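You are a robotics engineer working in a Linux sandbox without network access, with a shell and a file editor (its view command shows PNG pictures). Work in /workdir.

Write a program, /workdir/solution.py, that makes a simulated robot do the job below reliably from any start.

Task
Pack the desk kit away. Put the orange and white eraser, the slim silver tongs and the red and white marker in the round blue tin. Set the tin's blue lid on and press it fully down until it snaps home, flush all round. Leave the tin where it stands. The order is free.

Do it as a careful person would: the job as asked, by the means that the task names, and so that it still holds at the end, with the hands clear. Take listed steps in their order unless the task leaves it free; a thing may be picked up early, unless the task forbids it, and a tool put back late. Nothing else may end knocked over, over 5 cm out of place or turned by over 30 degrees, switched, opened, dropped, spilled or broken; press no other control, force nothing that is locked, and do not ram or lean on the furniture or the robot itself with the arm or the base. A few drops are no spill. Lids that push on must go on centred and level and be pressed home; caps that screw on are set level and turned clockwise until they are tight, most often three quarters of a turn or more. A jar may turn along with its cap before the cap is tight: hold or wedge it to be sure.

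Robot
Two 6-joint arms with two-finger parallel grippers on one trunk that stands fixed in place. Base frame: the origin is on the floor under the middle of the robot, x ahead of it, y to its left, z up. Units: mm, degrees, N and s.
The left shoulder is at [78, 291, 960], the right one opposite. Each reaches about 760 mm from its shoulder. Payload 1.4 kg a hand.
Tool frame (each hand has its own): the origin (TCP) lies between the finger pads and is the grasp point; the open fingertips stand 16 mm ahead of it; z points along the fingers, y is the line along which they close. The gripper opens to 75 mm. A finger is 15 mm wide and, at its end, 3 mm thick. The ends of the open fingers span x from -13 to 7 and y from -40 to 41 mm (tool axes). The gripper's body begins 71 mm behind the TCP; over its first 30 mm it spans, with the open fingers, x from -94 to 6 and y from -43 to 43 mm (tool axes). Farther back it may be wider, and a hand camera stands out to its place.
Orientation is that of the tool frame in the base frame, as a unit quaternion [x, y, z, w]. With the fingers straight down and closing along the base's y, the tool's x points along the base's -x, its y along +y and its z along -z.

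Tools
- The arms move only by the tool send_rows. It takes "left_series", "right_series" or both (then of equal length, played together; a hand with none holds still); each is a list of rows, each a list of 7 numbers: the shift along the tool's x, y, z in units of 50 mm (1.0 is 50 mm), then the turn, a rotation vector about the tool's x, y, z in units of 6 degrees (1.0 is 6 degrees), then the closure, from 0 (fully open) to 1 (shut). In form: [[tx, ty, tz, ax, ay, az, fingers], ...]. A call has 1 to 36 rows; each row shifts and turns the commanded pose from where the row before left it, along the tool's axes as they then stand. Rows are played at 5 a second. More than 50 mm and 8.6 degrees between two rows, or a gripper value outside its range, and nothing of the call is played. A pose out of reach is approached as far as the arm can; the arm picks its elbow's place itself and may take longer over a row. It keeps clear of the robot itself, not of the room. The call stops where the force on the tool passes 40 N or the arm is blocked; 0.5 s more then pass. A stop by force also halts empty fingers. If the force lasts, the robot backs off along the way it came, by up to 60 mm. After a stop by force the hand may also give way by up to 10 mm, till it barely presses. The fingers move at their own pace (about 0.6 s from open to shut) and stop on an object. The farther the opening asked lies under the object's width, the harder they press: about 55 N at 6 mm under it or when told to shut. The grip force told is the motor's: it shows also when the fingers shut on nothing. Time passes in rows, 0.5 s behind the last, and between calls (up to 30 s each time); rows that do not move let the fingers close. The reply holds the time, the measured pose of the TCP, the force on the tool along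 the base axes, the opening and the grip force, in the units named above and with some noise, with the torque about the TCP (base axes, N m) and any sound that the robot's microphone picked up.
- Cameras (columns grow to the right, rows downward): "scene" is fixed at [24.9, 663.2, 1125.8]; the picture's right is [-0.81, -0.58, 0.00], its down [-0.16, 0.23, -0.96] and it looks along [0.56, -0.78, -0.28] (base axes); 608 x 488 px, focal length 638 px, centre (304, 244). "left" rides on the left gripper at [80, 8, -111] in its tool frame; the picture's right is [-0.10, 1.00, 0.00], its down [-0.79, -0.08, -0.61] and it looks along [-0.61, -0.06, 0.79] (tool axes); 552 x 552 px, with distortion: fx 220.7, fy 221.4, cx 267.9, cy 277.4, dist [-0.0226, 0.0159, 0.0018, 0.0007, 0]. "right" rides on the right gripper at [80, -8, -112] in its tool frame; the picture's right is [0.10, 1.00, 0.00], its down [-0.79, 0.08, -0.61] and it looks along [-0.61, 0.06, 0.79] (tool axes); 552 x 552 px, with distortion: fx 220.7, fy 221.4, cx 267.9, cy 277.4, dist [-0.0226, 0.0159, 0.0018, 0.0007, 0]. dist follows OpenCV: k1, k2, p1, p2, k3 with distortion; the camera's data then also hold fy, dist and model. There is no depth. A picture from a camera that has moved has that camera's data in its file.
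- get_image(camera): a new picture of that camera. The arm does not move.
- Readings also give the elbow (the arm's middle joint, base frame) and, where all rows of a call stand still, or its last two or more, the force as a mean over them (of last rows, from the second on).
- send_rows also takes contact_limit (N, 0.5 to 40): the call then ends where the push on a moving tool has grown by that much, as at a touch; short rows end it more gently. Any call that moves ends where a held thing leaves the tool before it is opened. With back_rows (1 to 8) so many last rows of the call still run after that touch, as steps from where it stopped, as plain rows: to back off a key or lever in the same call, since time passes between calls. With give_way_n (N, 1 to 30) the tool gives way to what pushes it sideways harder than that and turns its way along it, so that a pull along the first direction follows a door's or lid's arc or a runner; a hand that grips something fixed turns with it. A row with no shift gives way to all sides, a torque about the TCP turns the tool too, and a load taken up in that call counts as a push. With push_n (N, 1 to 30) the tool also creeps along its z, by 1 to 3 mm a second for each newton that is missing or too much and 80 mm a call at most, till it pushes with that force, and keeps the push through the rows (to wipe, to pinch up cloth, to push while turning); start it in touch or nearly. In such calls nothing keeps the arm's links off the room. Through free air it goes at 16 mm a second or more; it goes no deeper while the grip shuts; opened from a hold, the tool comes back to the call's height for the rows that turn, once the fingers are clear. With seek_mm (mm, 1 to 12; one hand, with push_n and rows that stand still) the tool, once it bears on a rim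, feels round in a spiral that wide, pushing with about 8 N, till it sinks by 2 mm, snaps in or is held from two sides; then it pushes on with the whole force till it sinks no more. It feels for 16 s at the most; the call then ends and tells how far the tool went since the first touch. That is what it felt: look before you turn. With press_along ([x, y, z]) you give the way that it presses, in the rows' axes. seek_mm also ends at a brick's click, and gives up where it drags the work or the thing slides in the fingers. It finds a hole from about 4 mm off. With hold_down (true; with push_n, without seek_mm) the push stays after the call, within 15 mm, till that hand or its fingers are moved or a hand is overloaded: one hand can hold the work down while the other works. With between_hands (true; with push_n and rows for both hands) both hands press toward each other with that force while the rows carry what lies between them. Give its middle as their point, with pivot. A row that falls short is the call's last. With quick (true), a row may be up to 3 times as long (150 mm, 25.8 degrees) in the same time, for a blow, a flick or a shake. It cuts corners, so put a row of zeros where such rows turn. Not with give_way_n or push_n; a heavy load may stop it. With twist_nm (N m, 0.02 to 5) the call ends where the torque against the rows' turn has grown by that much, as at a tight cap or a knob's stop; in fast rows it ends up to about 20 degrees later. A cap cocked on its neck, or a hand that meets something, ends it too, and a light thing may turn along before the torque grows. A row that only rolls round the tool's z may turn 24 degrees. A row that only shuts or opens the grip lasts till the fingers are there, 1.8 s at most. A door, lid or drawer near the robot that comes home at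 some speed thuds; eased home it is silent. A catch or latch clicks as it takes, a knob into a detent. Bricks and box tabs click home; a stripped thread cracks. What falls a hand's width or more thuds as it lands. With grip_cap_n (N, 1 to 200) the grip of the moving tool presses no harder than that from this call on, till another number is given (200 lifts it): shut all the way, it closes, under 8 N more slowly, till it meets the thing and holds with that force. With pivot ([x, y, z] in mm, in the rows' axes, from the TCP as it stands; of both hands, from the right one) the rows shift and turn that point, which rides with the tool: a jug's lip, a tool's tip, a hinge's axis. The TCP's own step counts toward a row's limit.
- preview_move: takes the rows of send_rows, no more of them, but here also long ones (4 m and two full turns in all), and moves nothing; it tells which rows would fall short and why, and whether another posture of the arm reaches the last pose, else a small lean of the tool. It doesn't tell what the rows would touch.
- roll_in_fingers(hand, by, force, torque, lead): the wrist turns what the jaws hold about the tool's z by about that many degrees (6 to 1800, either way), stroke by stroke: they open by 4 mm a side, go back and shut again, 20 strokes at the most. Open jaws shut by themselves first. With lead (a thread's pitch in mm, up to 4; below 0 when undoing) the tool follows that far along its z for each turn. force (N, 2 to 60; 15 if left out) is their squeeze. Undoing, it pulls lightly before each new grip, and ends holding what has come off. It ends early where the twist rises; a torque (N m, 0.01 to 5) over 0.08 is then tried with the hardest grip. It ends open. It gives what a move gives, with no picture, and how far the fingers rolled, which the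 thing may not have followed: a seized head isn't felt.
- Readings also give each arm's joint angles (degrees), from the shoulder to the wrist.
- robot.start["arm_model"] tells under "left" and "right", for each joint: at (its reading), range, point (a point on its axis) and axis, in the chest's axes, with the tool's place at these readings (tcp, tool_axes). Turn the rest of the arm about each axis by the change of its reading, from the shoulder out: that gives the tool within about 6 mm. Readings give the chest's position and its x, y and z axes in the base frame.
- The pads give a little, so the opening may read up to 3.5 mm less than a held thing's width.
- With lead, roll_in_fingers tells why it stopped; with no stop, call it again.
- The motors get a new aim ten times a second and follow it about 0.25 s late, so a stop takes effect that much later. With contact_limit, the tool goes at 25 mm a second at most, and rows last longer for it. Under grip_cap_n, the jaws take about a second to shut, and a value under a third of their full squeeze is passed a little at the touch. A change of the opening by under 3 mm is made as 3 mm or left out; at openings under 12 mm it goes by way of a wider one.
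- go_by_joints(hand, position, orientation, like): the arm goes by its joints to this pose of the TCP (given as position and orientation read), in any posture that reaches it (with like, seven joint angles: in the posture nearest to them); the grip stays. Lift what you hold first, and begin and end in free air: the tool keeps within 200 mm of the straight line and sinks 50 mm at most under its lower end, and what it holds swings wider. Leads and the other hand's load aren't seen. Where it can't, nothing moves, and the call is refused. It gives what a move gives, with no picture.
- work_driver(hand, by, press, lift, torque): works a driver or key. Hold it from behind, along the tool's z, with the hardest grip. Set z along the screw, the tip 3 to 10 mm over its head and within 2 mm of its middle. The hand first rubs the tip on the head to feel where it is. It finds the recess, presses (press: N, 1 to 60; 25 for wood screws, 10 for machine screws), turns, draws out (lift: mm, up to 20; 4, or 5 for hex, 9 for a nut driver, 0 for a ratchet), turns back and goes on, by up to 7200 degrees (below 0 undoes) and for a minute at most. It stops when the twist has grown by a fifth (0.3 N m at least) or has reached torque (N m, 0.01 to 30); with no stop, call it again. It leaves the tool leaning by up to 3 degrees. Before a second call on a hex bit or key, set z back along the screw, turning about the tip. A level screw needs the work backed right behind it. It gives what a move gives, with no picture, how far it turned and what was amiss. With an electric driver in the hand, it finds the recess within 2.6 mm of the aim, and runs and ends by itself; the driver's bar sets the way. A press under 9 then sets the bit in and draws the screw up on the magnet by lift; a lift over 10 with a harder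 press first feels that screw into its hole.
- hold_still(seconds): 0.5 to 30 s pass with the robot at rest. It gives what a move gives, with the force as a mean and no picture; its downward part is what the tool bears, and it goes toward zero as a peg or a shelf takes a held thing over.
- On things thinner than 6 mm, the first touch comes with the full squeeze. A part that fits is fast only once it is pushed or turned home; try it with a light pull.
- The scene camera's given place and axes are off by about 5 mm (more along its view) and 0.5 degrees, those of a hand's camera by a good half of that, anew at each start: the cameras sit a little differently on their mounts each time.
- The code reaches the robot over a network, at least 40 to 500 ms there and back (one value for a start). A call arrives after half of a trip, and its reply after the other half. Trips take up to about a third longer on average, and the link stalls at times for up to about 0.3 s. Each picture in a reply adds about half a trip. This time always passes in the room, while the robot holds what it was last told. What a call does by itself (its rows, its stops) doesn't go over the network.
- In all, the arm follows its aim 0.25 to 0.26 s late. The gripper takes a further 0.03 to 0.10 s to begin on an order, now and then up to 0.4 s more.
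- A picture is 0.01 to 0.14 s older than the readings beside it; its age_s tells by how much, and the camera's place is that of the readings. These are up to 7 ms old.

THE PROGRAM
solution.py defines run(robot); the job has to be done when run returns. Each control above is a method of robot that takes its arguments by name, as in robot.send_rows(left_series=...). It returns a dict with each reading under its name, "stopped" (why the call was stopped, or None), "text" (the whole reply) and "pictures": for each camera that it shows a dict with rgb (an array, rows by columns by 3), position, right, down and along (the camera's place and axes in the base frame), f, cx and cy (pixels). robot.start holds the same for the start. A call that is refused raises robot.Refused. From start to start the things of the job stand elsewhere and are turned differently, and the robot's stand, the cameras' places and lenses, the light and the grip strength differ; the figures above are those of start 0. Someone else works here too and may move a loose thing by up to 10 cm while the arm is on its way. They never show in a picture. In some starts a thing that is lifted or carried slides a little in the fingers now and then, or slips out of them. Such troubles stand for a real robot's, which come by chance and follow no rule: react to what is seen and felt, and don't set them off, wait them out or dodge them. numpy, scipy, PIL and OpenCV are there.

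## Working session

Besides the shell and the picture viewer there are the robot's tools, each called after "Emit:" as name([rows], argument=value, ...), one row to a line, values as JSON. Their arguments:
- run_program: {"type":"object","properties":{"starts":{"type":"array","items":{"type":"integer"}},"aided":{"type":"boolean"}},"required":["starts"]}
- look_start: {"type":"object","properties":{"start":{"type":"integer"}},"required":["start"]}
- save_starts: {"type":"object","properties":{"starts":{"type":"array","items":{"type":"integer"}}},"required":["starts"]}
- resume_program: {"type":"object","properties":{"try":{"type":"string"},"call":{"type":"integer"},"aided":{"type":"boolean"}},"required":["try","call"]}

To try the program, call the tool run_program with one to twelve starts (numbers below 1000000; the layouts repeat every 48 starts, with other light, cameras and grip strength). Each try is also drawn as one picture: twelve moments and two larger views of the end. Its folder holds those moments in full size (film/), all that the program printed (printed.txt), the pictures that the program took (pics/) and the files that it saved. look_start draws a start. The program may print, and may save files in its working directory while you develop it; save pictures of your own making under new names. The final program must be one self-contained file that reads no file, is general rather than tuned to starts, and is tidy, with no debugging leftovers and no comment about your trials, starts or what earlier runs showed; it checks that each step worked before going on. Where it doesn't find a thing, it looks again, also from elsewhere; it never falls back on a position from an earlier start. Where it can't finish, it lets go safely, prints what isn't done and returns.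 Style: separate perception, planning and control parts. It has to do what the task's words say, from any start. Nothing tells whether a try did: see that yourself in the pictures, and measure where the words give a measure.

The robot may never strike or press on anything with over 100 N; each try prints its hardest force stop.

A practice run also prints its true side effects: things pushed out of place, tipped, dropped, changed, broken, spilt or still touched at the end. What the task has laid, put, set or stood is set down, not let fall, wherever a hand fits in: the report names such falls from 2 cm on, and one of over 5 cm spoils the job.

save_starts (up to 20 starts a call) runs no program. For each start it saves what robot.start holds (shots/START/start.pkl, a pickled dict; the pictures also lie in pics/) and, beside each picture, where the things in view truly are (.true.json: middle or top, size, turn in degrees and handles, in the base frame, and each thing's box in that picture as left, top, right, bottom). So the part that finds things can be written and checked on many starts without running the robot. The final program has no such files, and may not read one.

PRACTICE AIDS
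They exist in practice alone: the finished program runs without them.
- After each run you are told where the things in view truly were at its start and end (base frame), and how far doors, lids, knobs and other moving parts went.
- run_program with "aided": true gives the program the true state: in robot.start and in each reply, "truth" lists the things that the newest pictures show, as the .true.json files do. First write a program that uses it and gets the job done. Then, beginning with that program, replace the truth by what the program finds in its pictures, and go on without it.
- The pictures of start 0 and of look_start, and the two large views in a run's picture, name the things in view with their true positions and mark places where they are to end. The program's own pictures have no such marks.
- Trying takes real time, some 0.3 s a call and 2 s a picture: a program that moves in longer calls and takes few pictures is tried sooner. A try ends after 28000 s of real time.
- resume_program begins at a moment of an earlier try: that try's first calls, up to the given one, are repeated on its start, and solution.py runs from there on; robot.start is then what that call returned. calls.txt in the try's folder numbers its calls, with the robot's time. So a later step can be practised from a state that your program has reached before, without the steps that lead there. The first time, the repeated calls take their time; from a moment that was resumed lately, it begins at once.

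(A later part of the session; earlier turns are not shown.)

View /workdir/runs/021_start35/film.png

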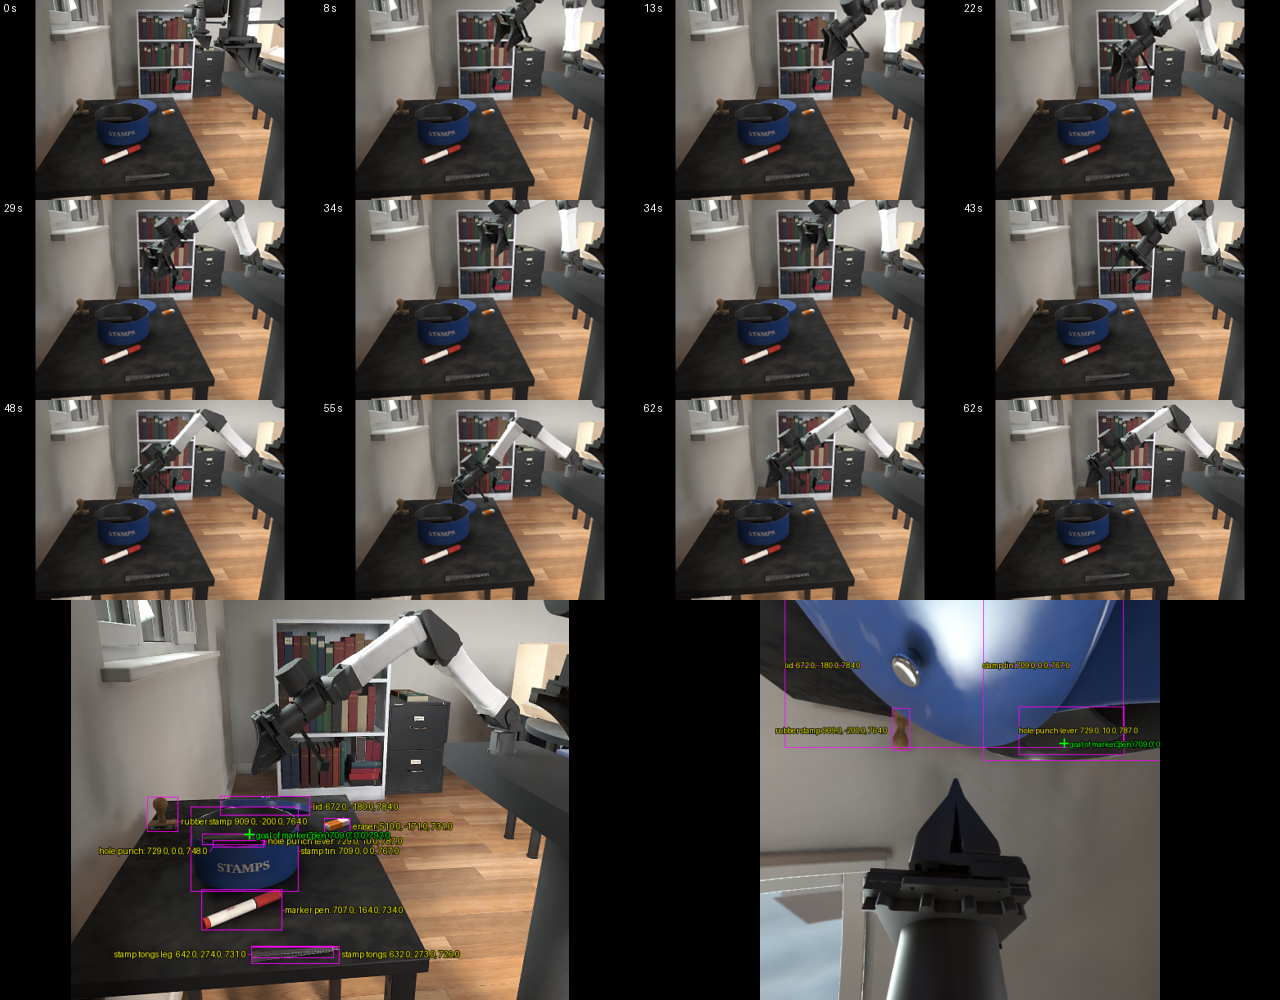

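View /workdir/pics/t67.png

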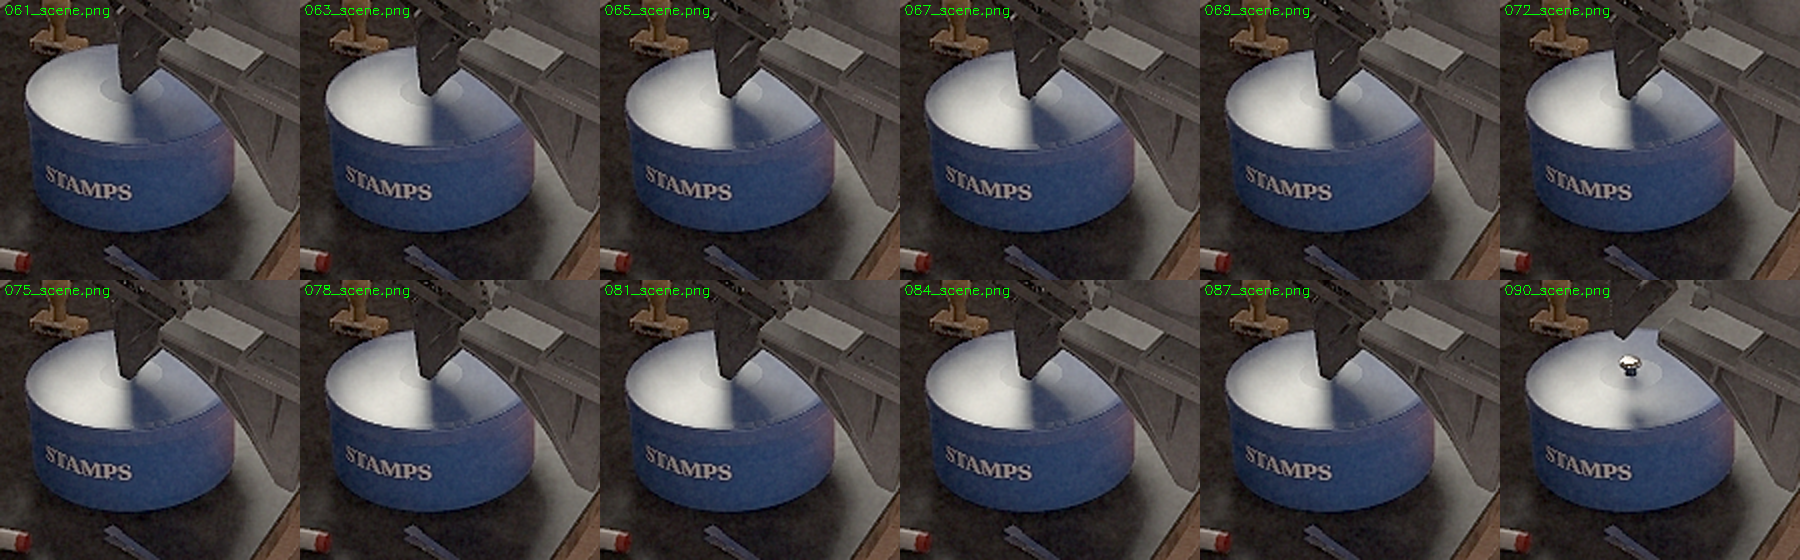

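```bash
cd /workdir && cat build.sh && wc -l src/*.py && cat src/a_geometry.py src/b_tin.py
```

```text
#!/bin/bash
# build.sh [exp files...] -> solution.py
cd /workdir; cat src/*.py "$@" > solution.py; python3 -m py_compile solution.py && wc -l solution.py
  261 src/a_geometry.py
  216 src/b_tin.py
  277 src/c_things.py
   88 src/d_paths.py
  275 src/e_plans.py
  134 src/f_hand.py
  316 src/g_job.py
 1567 total
"""Packs the eraser, the tongs and the marker into the blue tin and presses its lid home.

Units are mm, degrees, N and s. Poses are 4 x 4 matrices in the base frame.
The file has five parts: geometry, perception, planning, control and the job itself.
"""
import copy
from dataclasses import dataclass, replace
from functools import lru_cache

import cv2
import numpy as np
from scipy.ndimage import map_coordinates
from scipy.optimize import least_squares, minimize
from scipy.spatial.transform import Rotation

# ======================================================================================
# Geometry: frames, cameras and the arm
# ======================================================================================

UP = np.array([0., 0., 1.])
TIN_RADIUS, TIN_HEIGHT = 98., 85.
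RIM_RADIUS = 97.8                       # of the bright line along the tin's top edge
LID_RADIUS = 101.
CAMERA_IN_TOOL = np.array([80., 0., -111.])


def norm(v):
    return np.linalg.norm(v, axis=-1)


def unit(v):
    return np.asarray(v, float) / norm(v)[..., None]


def dot(a, b):
    return np.sum(a * b, axis=-1)


def heading(degrees):
    """The level unit vector at this angle from the base's x."""
    a = np.radians(degrees)
    return np.stack([np.cos(a), np.sin(a), np.zeros_like(a)], -1)


def bearing(v):
    return np.degrees(np.arctan2(v[..., 1], v[..., 0]))


def turn(rotation_vector):
    return Rotation.from_rotvec(np.radians(rotation_vector)).as_matrix()


def frame(axes=np.eye(3), origin=(0., 0., 0.)):
    axes, origin = np.asarray(axes, float), np.asarray(origin, float)
    pose = np.zeros(np.broadcast_shapes(axes.shape[:-2], origin.shape[:-1]) + (4, 4))
    pose[..., :3, :3], pose[..., :3, 3], pose[..., 3, 3] = axes, origin, 1
    return pose


def inverse(pose):
    axes = np.swapaxes(pose[..., :3, :3], -1, -2)
    return frame(axes, -(axes @ pose[..., :3, 3:])[..., 0])


def carry(pose, points):
    """Points given in a frame (or in each of many), as seen from outside it."""
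    return points @ np.swapaxes(pose[..., :3, :3], -1, -2) + pose[..., None, :3, 3]


def shifted(pose, by):
    return frame(pose[..., :3, :3], pose[..., :3, 3] + by)


def difference(a, b):
    """The shift and the turn that lead from pose a to pose b, in a's axes."""
    step = inverse(a) @ b
    return step[:3, 3], np.degrees(Rotation.from_matrix(step[:3, :3]).as_rotvec())


def line(a, b, step=8.):
    """Poses along the straight way from a to b, without a."""
    shift, rotation = difference(a, b)
    count = int(max(norm(shift) / step, norm(rotation) / 4)) + 1
    t = np.arange(1, count + 1)[:, None] / count
    return a @ frame(turn(t * rotation), t * shift)


def hand_axes(azimuth, tilt, spin=0.):
    """Tool axes with the fingers leaning from straight down toward `azimuth` by `tilt`."""
    azimuth, tilt, spin = np.broadcast_arrays(azimuth, tilt, spin)
    lean = turn(heading(azimuth - 90.) * tilt[..., None])
    return lean @ turn(UP * (azimuth + spin)[..., None]) @ np.diag([-1., 1., -1.])


def circle(centre, radius, count):
    return centre + radius * heading(np.arange(count) * 360. / count)


class Camera:
    """A picture together with the lens and the pose that it was taken from."""

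    def __init__(self, picture):
        self.rgb = np.asarray(picture['rgb'])
        axes = np.array([picture['right'], picture['down'], picture['along']]).T
        self.pose = frame(Rotation.from_matrix(axes).as_matrix(), picture['position'])
        self.focal = np.array([picture['f'], picture.get('fy', picture['f'])], float)
        self.middle = np.array([picture['cx'], picture['cy']], float) - .5
        self.dist = np.array(picture.get('dist', np.zeros(5)), float)
        self.levels = None

    @property
    def place(self):
        return self.pose[:3, 3]

    def at(self, pose):
        other = copy.copy(self)
        other.pose = pose
        return other

    def nudged(self, change):
        """The same picture from a pose shifted by change[:3] and turned by change[3:]."""
        return self.at(frame(turn(change[3:]) @ self.pose[:3, :3], self.place + change[:3]))

    def project(self, points):
        local = (points - self.place) @ self.pose[:3, :3]
        depth = np.maximum(local[..., 2], 1e-3)
        x, y = local[..., 0] / depth, local[..., 1] / depth
        r2 = x * x + y * y
        k1, k2, p1, p2, k3 = self.dist
        k = 1 + r2 * (k1 + r2 * (k2 + r2 * k3))
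        bent = np.stack([x * k + 2 * p1 * x * y + p2 * (r2 + 2 * x * x),
                         y * k + 2 * p2 * x * y + p1 * (r2 + 2 * y * y)], -1)
        return np.where(r2[..., None] < 4, bent * self.focal + self.middle, -1e3)

    def rays(self, pixels):
        flat = ((np.asarray(pixels, float) - self.middle) / self.focal).reshape(-1, 1, 2)
        flat = cv2.undistortPoints(flat, np.eye(3), self.dist).reshape(-1, 2)
        return unit(np.c_[flat, np.ones(len(flat))] @ self.pose[:3, :3].T)

    def on_level(self, pixels, height):
        rays = self.rays(pixels)
        return self.place + rays * ((height - self.place[2]) / rays[:, 2])[:, None]

    def inside(self, pixels, border=1):
        size = np.array(self.rgb.shape[1::-1])
        return np.all((pixels >= border) & (pixels <= size - 1 - border), axis=-1)

    def pick(self, image, points, outside=0.):
        """The image's values at the pixels nearest to where these points show."""
        pixels = self.project(points)
        seen = self.inside(pixels, 0)
        at = np.rint(pixels * seen[..., None]).astype(int)
        return np.where(seen, image[at[..., 1], at[..., 0]], outside)

    def sample(self, pixels):
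        """The log colour levels at these pixels; NaN where the picture shows nothing of the room."""
        at = np.moveaxis(pixels, -1, 0)[::-1]
        return np.stack([map_coordinates(level, at, order=1, cval=np.nan) for level in self.levels], -1)


class Arm:
    """One arm's kinematics, and what lies between its readings and its true pose."""

    OFFSET, UPPER, FORE, WRIST, HAND, SIDE = 20., 264., 252.2, 74., 166.3, 44.
    STRAIGHT = 13.8                     # the elbow's reading with the arm stretched
    PLAY = np.array([.08, .05, 0., 0., 0., 0.])     # how far each link trails its motor
    # The usual size of each error and its spread: the six joint zeros, shift and lean of the
    # shoulder, shift and turn of the camera on its mount, and its lens's distortion.
    USUAL = np.r_[0, 0, -.4, .6, 0, 0, 0, 0, 0, .45, -.2, -1.2, 0, -.3, 0, .2, 0, -.004]
    SPREAD = np.r_[.5, .3, .5, 2.5, 2.5, 3, 14, 9, 4, .25, .2, .7, .5, .5, .2, .2, .2, .0025]

    def __init__(self, start, side):
        model = start['arm_model'][side]
        self.sign = 1. if side == 'left' else -1.
        self.limits = np.array(model['range'], float)[[0, 1, 3, 4, 5, 6]]
        self.base = np.array(start['chest position']) + [60., 300. * self.sign, 0.]
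        self.errors = self.USUAL
        self.mount_shift = np.zeros(3)

    def links(self, q):
        """Shoulder, elbow, both wrist joints and the tool's pose at these joint angles."""
        q = np.asarray(q, float)
        out, left = heading(-self.sign * q[..., 0]), heading(90 - self.sign * q[..., 0])

        def lean(degrees):
            a = np.radians(degrees)[..., None]
            return np.sin(a) * out + np.cos(a) * UP

        pitch = q[..., 1] + q[..., 2] + q[..., 3]
        shoulder = self.base + self.OFFSET * out
        elbow = shoulder + self.UPPER * lean(q[..., 1])
        wrist = elbow + self.FORE * lean(q[..., 1] + q[..., 2] - self.STRAIGHT)
        knuckle = wrist + self.WRIST * lean(pitch)
        swing = np.radians(self.sign * (q[..., 4] - 90))[..., None]
        roll = np.radians(-self.sign * q[..., 5])[..., None]
        z = np.cos(swing) * lean(pitch) + np.sin(swing) * left
        x = np.cos(roll) * lean(pitch + 90) + np.sin(roll) * np.cross(z, lean(pitch + 90))
        tool = frame(np.stack([x, np.cross(z, x), z], -1), knuckle + self.HAND * z + self.SIDE * x)
        return shoulder, elbow, wrist, knuckle, tool

    def tool(self, q):
        return self.links(q)[-1]

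    def joints(self, pose):
        """Joint angles for a tool pose; the arm is stretched where that is out of reach."""
        x, y, z, tcp = np.moveaxis(pose[..., :3, :], -1, 0)
        knuckle = tcp - self.HAND * z - self.SIDE * x - self.base
        azimuth = bearing(knuckle)
        out, left = heading(azimuth), heading(azimuth + 90)
        dip = np.arctan2(-z[..., 2], dot(z, out))
        far = dot(knuckle, out) - self.OFFSET - self.WRIST * np.cos(dip)
        high = knuckle[..., 2] + self.WRIST * np.sin(dip)
        a, b = self.UPPER, self.FORE
        bend = np.arccos(np.clip((far ** 2 + high ** 2 - a * a - b * b) / (2 * a * b), -1, 1))
        q2 = np.degrees(np.arctan2(far, high) - np.arctan2(b * np.sin(bend), a + b * np.cos(bend)))
        q3 = np.degrees(bend) + self.STRAIGHT
        normal = -np.sin(dip)[..., None] * out - np.cos(dip)[..., None] * UP
        swing = np.degrees(np.arcsin(np.clip(dot(z, left), -1, 1)))
        roll = np.degrees(np.arctan2(dot(normal, y), dot(normal, x)))
        return np.stack([-self.sign * azimuth, q2, q3, np.degrees(dip) + 90 - q2 - q3,
                         90 + self.sign * swing, self.sign * roll], -1)

    def _slip(self, q, play, errors):
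        """How far each link truly stands from its motor's reading."""
        shoulder, elbow, wrist, _, tool = self.links(q)
        hand = carry(tool, np.array([[-40., 0., -90.]]))[..., 0, :]
        out = heading(-self.sign * q[..., 0])
        slip = errors[:6] - self.PLAY * play + np.zeros_like(q)
        slip[..., 1] += .00031 * dot(out, 1.2 * elbow + wrist + .8 * hand - 3 * shoulder)     # sag
        slip[..., 3] += .0038 * dot(out, hand - wrist)
        return slip

    def _stand(self, errors):
        lean = turn([self.sign * errors[9], errors[10], 0.])
        return frame(lean, self.base + errors[6:9] - lean @ self.base)

    def true_tool(self, q, play=0., errors=None):
        """Where the tool truly is when the motors read q; `play` is each joint's last direction."""
        errors = self.errors if errors is None else errors
        return self._stand(errors) @ self.tool(q + self._slip(q, play, errors))

    def true_camera(self, camera, q, play, mount, errors=None):
        errors = self.errors if errors is None else errors
        seat = frame(turn(errors[14:17]) @ mount[:3, :3], mount[:3, 3] + self.mount_shift + errors[11:14])
        camera = camera.at(self.true_tool(q, play, errors) @ seat)
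        camera.dist = camera.dist + [errors[17], 0, 0, 0, 0]
        return camera

    def readings_for(self, pose, play=0.):
        """What the motors have to read for the tool to be truly at this pose."""
        q = self.joints(inverse(self._stand(self.errors)) @ pose)
        return q - self._slip(q, play, self.errors)

    def reaches(self, pose, bend=16.):
        """Whether the pose can be taken with the elbow still bent by so much."""
        q = self.readings_for(pose)
        within = np.all((q > self.limits[:, 0] + 4) & (q < self.limits[:, 1] - 4), axis=-1)
        return within & (q[..., 2] > self.STRAIGHT + bend)

    def azimuth(self, point):
        return bearing(point - self.base)


# ======================================================================================
# Perception
# ======================================================================================

def develop(picture):
    """A Camera with the colour cast taken out. A hand's camera has the grey gripper to go by."""
    camera = Camera(picture)
    rgb = camera.rgb.astype(np.float32)
    sample = rgb[380:, 215:325] if 'dist' in picture else rgb
    sample = cv2.blur(sample, (5, 5))[::3, ::3].reshape(-1, 3)
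    usable = (sample.max(1) < 245) & (sample.min(1) > 12)
    if usable.sum() > 50:
        tints = sample[usable] / sample[usable].mean(1, keepdims=True)
        coolness = tints[:, 2] - tints[:, 0]
        low, high = np.percentile(coolness, (55, 85))
        rgb = rgb / tints[(coolness >= low) & (coolness <= high)].mean(0)
    camera.rgb = rgb
    camera.levels = np.log(cv2.GaussianBlur(rgb, (0, 0), .8) + 12).transpose(2, 0, 1).copy()
    return camera


def blank_hand(camera, mount, opening):
    """Blanks what a hand's picture shows of the hand itself, and its corners, where the lens is not true."""
    points = hand_points(opening)
    fingers = points[:, 2] > -70
    wrist = grid([-94., 6.], [-45., 45.], [-71., -125.])
    rows, columns = np.indices(camera.rgb.shape[:2])
    blank = (np.hypot(columns - camera.middle[0], rows - camera.middle[1]) > 1.4 * camera.focal[0]).astype(np.uint8)
    for part in (points[fingers & (points[:, 1] > 0)], points[fingers & (points[:, 1] < 0)], wrist):
        pixels = camera.at(mount).project(part)
        cv2.fillConvexPoly(blank, cv2.convexHull(pixels[pixels[:, 0] > -1e3].astype(np.int32)), 1)
    camera.levels[:, cv2.dilate(blank, np.ones((7, 7), np.uint8)) > 0] = np.nan


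def blueness(rgb):
    """0 to 1: how clearly each pixel has the blue of the tin and its lid."""
    smooth = cv2.GaussianBlur(rgb, (0, 0), .7)
    red, blue = smooth[..., 0], smooth[..., 2]
    return np.clip(((blue - red) / (blue + red + 20) - .15) / .12, 0, 1)


def log_grey(rgb):
    return np.log(cv2.GaussianBlur(rgb.mean(2), (0, 0), .6) + 10)


def thin_lines(rgb):
    """0 to 1: nearness to a thin bright line."""
    grey = log_grey(rgb)
    ridge = grey - cv2.morphologyEx(grey, cv2.MORPH_OPEN, np.ones((5, 5), np.uint8))
    return cv2.GaussianBlur(cv2.dilate(np.clip(ridge / .2, 0, 1), np.ones((3, 3), np.uint8)), (0, 0), 1.5)


def colour_edges(rgb):
    levels = np.log(cv2.GaussianBlur(rgb, (0, 0), .6) + 10)
    return np.sqrt((cv2.Sobel(levels, -1, 1, 0) ** 2 + cv2.Sobel(levels, -1, 0, 1) ** 2).mean(2))


def grid(*axes):
    return np.stack(np.meshgrid(*axes, indexing='ij'), -1).reshape(-1, len(axes))


def span(half, step):
    return step * np.arange(-round(half / step), round(half / step) + 1)


def search_tin(camera):
    """The middle of the open tin's rim, from one picture, and how well the picture bears it out."""
    blue, lines = blueness(camera.rgb), thin_lines(camera.rgb)

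    def score(rims):
        toward = bearing(camera.place - rims)[:, None]
        wide = np.degrees(np.arccos(np.clip(TIN_RADIUS / norm((camera.place - rims)[:, :2]), 0, 1)))[:, None]
        front = heading(toward + wide * np.linspace(-.85, .85, 13))
        sides = heading(toward + wide * np.array([-1., 1.]))
        around = heading(toward + np.arange(0., 360., 15.))

        def mean(image, ways, radius, depths):
            return np.mean([camera.pick(image, rims[:, None] + radius * ways - d * UP).mean(1) for d in depths], 0)

        wall = mean(blue, front, TIN_RADIUS, (7, 20, 40, 65, 78)) + .5 * mean(blue, sides, 92, (15, 40, 70))
        beside = mean(blue, sides, 106, (15, 40, 70)) + mean(blue, front, 103, (92,))
        mouth = mean(blue, around, 82, (0,)) + mean(blue, front, 95, (-4,))
        return (wall - .5 * beside - .6 * mouth + .4 * mean(lines, around, RIM_RADIUS, (0,))) / 1.9

    rims = grid(np.arange(200., 900., 14), np.arange(-600., 600., 14), np.arange(700., 925., 14))
    rims = rims[camera.pick(blue, rims - 45 * UP) + camera.pick(blue, rims - 70 * UP) > 0]
    if not len(rims):
        return None, 0.
    best = rims[np.argsort(-score(rims))[:6]]
    for step in (5., 2.):
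        rims = (best[:, None] + grid(*[span(3 * step, step)] * 3)).reshape(-1, 3)
        scores = score(rims)
        best = rims[np.argsort(-scores)[:2]]
    return best[0], scores.max()


def ring_misfit(camera, pixels, centre, radius):
    """How many pixels these picture points lie off a level circle."""
    out = camera.on_level(pixels, centre[2]) - centre
    out = unit(out)
    nearest = camera.project(centre + radius * out)
    along = unit(camera.project(centre + radius * out + np.cross(UP, out)) - nearest + 1e-9)
    gap = pixels - nearest
    return gap[:, 0] * along[:, 1] - gap[:, 1] * along[:, 0]


def crossing_profiles(camera, image, ring, half):
    """The image's profiles across a closed curve: the pixels, the values and which are in view."""
    curve = camera.project(ring)
    along = unit(np.roll(curve, -1, 0) - np.roll(curve, 1, 0) + 1e-9)
    pixels = curve[:, None] + along[:, None, ::-1] * [1, -1] * span(half, .5)[:, None]
    values = map_coordinates(image, [pixels[..., 1], pixels[..., 0]], order=1, mode='nearest')
    return pixels, values, camera.inside(pixels, 3)


def strongest_peaks(pixels, response, least, keep):
    """The places of each profile's highest peaks, to a fraction of a pixel."""
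    before, here, after = response[:, :-2], response[:, 1:-1], response[:, 2:]
    height = np.where((here > before) & (here >= after) & (here > least), here, 0)
    rows = np.repeat(np.arange(len(height)), keep)
    columns = np.argsort(-height, axis=1)[:, :keep].ravel()
    found = height[rows, columns] > 0
    at = rows[found], columns[found]
    part = .5 * (before[at] - after[at]) / (before[at] - 2 * here[at] + after[at])
    return pixels[:, 1:-1][at] + part[:, None] * (pixels[:, 2:][at] - pixels[:, 1:-1][at])


def aim_at_rim(camera, rim, doubt):
    """The turn (up to `doubt` degrees) and advance of the camera that bring the tin where it shows."""
    blue, lines = blueness(camera.rgb), thin_lines(camera.rgb)
    wall = np.vstack([circle(rim - depth * UP, TIN_RADIUS, 40) for depth in (8, 25, 50, 75)])
    wall = wall[dot((wall - rim)[:, :2], (camera.place - wall)[:, :2]) > 0]
    points = np.vstack([circle(rim, RIM_RADIUS, 90), circle(rim, 90., 40), wall]) - camera.place
    view = unit(rim - camera.place)
    side = unit(np.cross(view, [.01, 0., 1.]))
    turns = grid(span(doubt, .5), span(doubt, .5)) @ np.array([side, np.cross(view, side)])
    best = -np.inf, None
    for advance in span(2.5 * doubt, 7.):
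        seen = (points - advance * view) @ turn(turns) + camera.place
        colour = camera.pick(blue, seen[:, 90:])
        scores = (camera.pick(lines, seen[:, :90]).mean(1) - .7 * colour[:, :40].mean(1)
                  + .7 * colour[:, 40:].sum(1) / max(len(wall), 40))
        if scores.max() > best[0]:
            best = scores.max(), np.r_[advance * view, turns[scores.argmax()]]
    return best[1]


def trace_rim(camera, rim, doubt):
    """The pixels of the rim's bright line and the camera that fits them, or None if too few show."""
    grey, change = log_grey(camera.rgb), aim_at_rim(camera, rim, doubt)
    for half, slack in ((10, 2.), (7, 1.), (4, .5)):
        pixels, values, seen = crossing_profiles(camera.nudged(change), grey, circle(rim, RIM_RADIUS, 240), half + 2.5)
        ridge = np.minimum(values[:, 5:-5] - values[:, :-10], values[:, 5:-5] - values[:, 10:]) * seen[:, 5:-5]
        found = strongest_peaks(pixels[:, 5:-5], ridge, .05, 2)
        if len(found) < 60:
            return None
        change = least_squares(
            lambda c: np.r_[ring_misfit(camera.nudged(c), found, rim, RIM_RADIUS), c * [.03, .03, .03, .1, .1, 1]],
            change, loss='cauchy', f_scale=slack).x
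    fitted = camera.nudged(change)
    found = found[np.abs(ring_misfit(fitted, found, rim, RIM_RADIUS)) < .8]
    sectors = np.unique(bearing(fitted.on_level(found, rim[2]) - rim) // 15) if len(found) else []
    return (found, fitted) if len(found) >= 110 and len(sectors) >= 16 else None


def mount_shift(views):
    """How far a hand's camera sits from its given place, by where the open fingers show."""
    edges = np.sqrt(np.median([colour_edges(view.camera.rgb) for view in views], 0))
    strokes = [((5, 42.2, 12), (5, 45.3, -7), 12), ((5, 47.4, -13), (5, 60.8, -45), 18),
               ((5, 62.7, -53), (5, 62.7, -58), 4), ((-10, 37.6, 12), (-40, 39.8, -18), 12),
               ((5, 40.7, 18), (5, 40.7, 18), 3)]
    outline = np.vstack([np.linspace(*stroke) for stroke in strokes])
    outline = np.vstack([outline, outline * [1, -1, 1]])
    camera = views[0].camera.at(views[0].mount)
    shifts = grid(span(12, 1.), span(7, 1.), span(12, 1.))
    rough, fine = (cv2.GaussianBlur(edges, (0, 0), blur) for blur in (1.2, .6))
    first = shifts[camera.pick(rough, outline - shifts[:, None]).mean(1).argmax()]
    return minimize(lambda shift: -map_coordinates(fine, camera.project(outline - shift).T[::-1], order=1).mean(),
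                    first, method='Nelder-Mead',
                    options=dict(initial_simplex=first + .7 * np.eye(4, 3), xatol=.02, fatol=1e-5)).x


@dataclass
class View:
    """A hand's picture with the state of the arm that took it."""
    camera: Camera
    arm: Arm
    q: np.ndarray
    play: np.ndarray
    mount: np.ndarray

    def placed(self, errors=None):
        return self.arm.true_camera(self.camera, self.q, self.play, self.mount, errors)


def calibrate(arm, sightings, rim, doubt):
    """Fits the arm's errors, and the rim's place within `doubt`, to pairs of a view and its rim pixels.

    Returns that place and each pair's misfit.
    """
    def unpack(scaled):
        return rim + doubt * scaled[:3], RIM_RADIUS + .45 * scaled[3], arm.USUAL + arm.SPREAD * scaled[4:]

    def misfits(scaled):
        centre, radius, errors = unpack(scaled)
        return [ring_misfit(view.placed(errors), pixels[::3], centre, radius) for view, pixels in sightings]

    def residuals(scaled):
        return np.concatenate([scaled] + [m / np.sqrt(len(m)) / .12 for m in misfits(scaled)])

    first = np.r_[np.zeros(4), (arm.errors - arm.USUAL) / arm.SPREAD]
    scaled = least_squares(residuals, first, method='lm', xtol=1e-4, ftol=1e-4).x
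    centre, _, arm.errors = unpack(scaled)
    return centre, np.array([np.sqrt(np.mean(m ** 2)) for m in misfits(scaled)])
```

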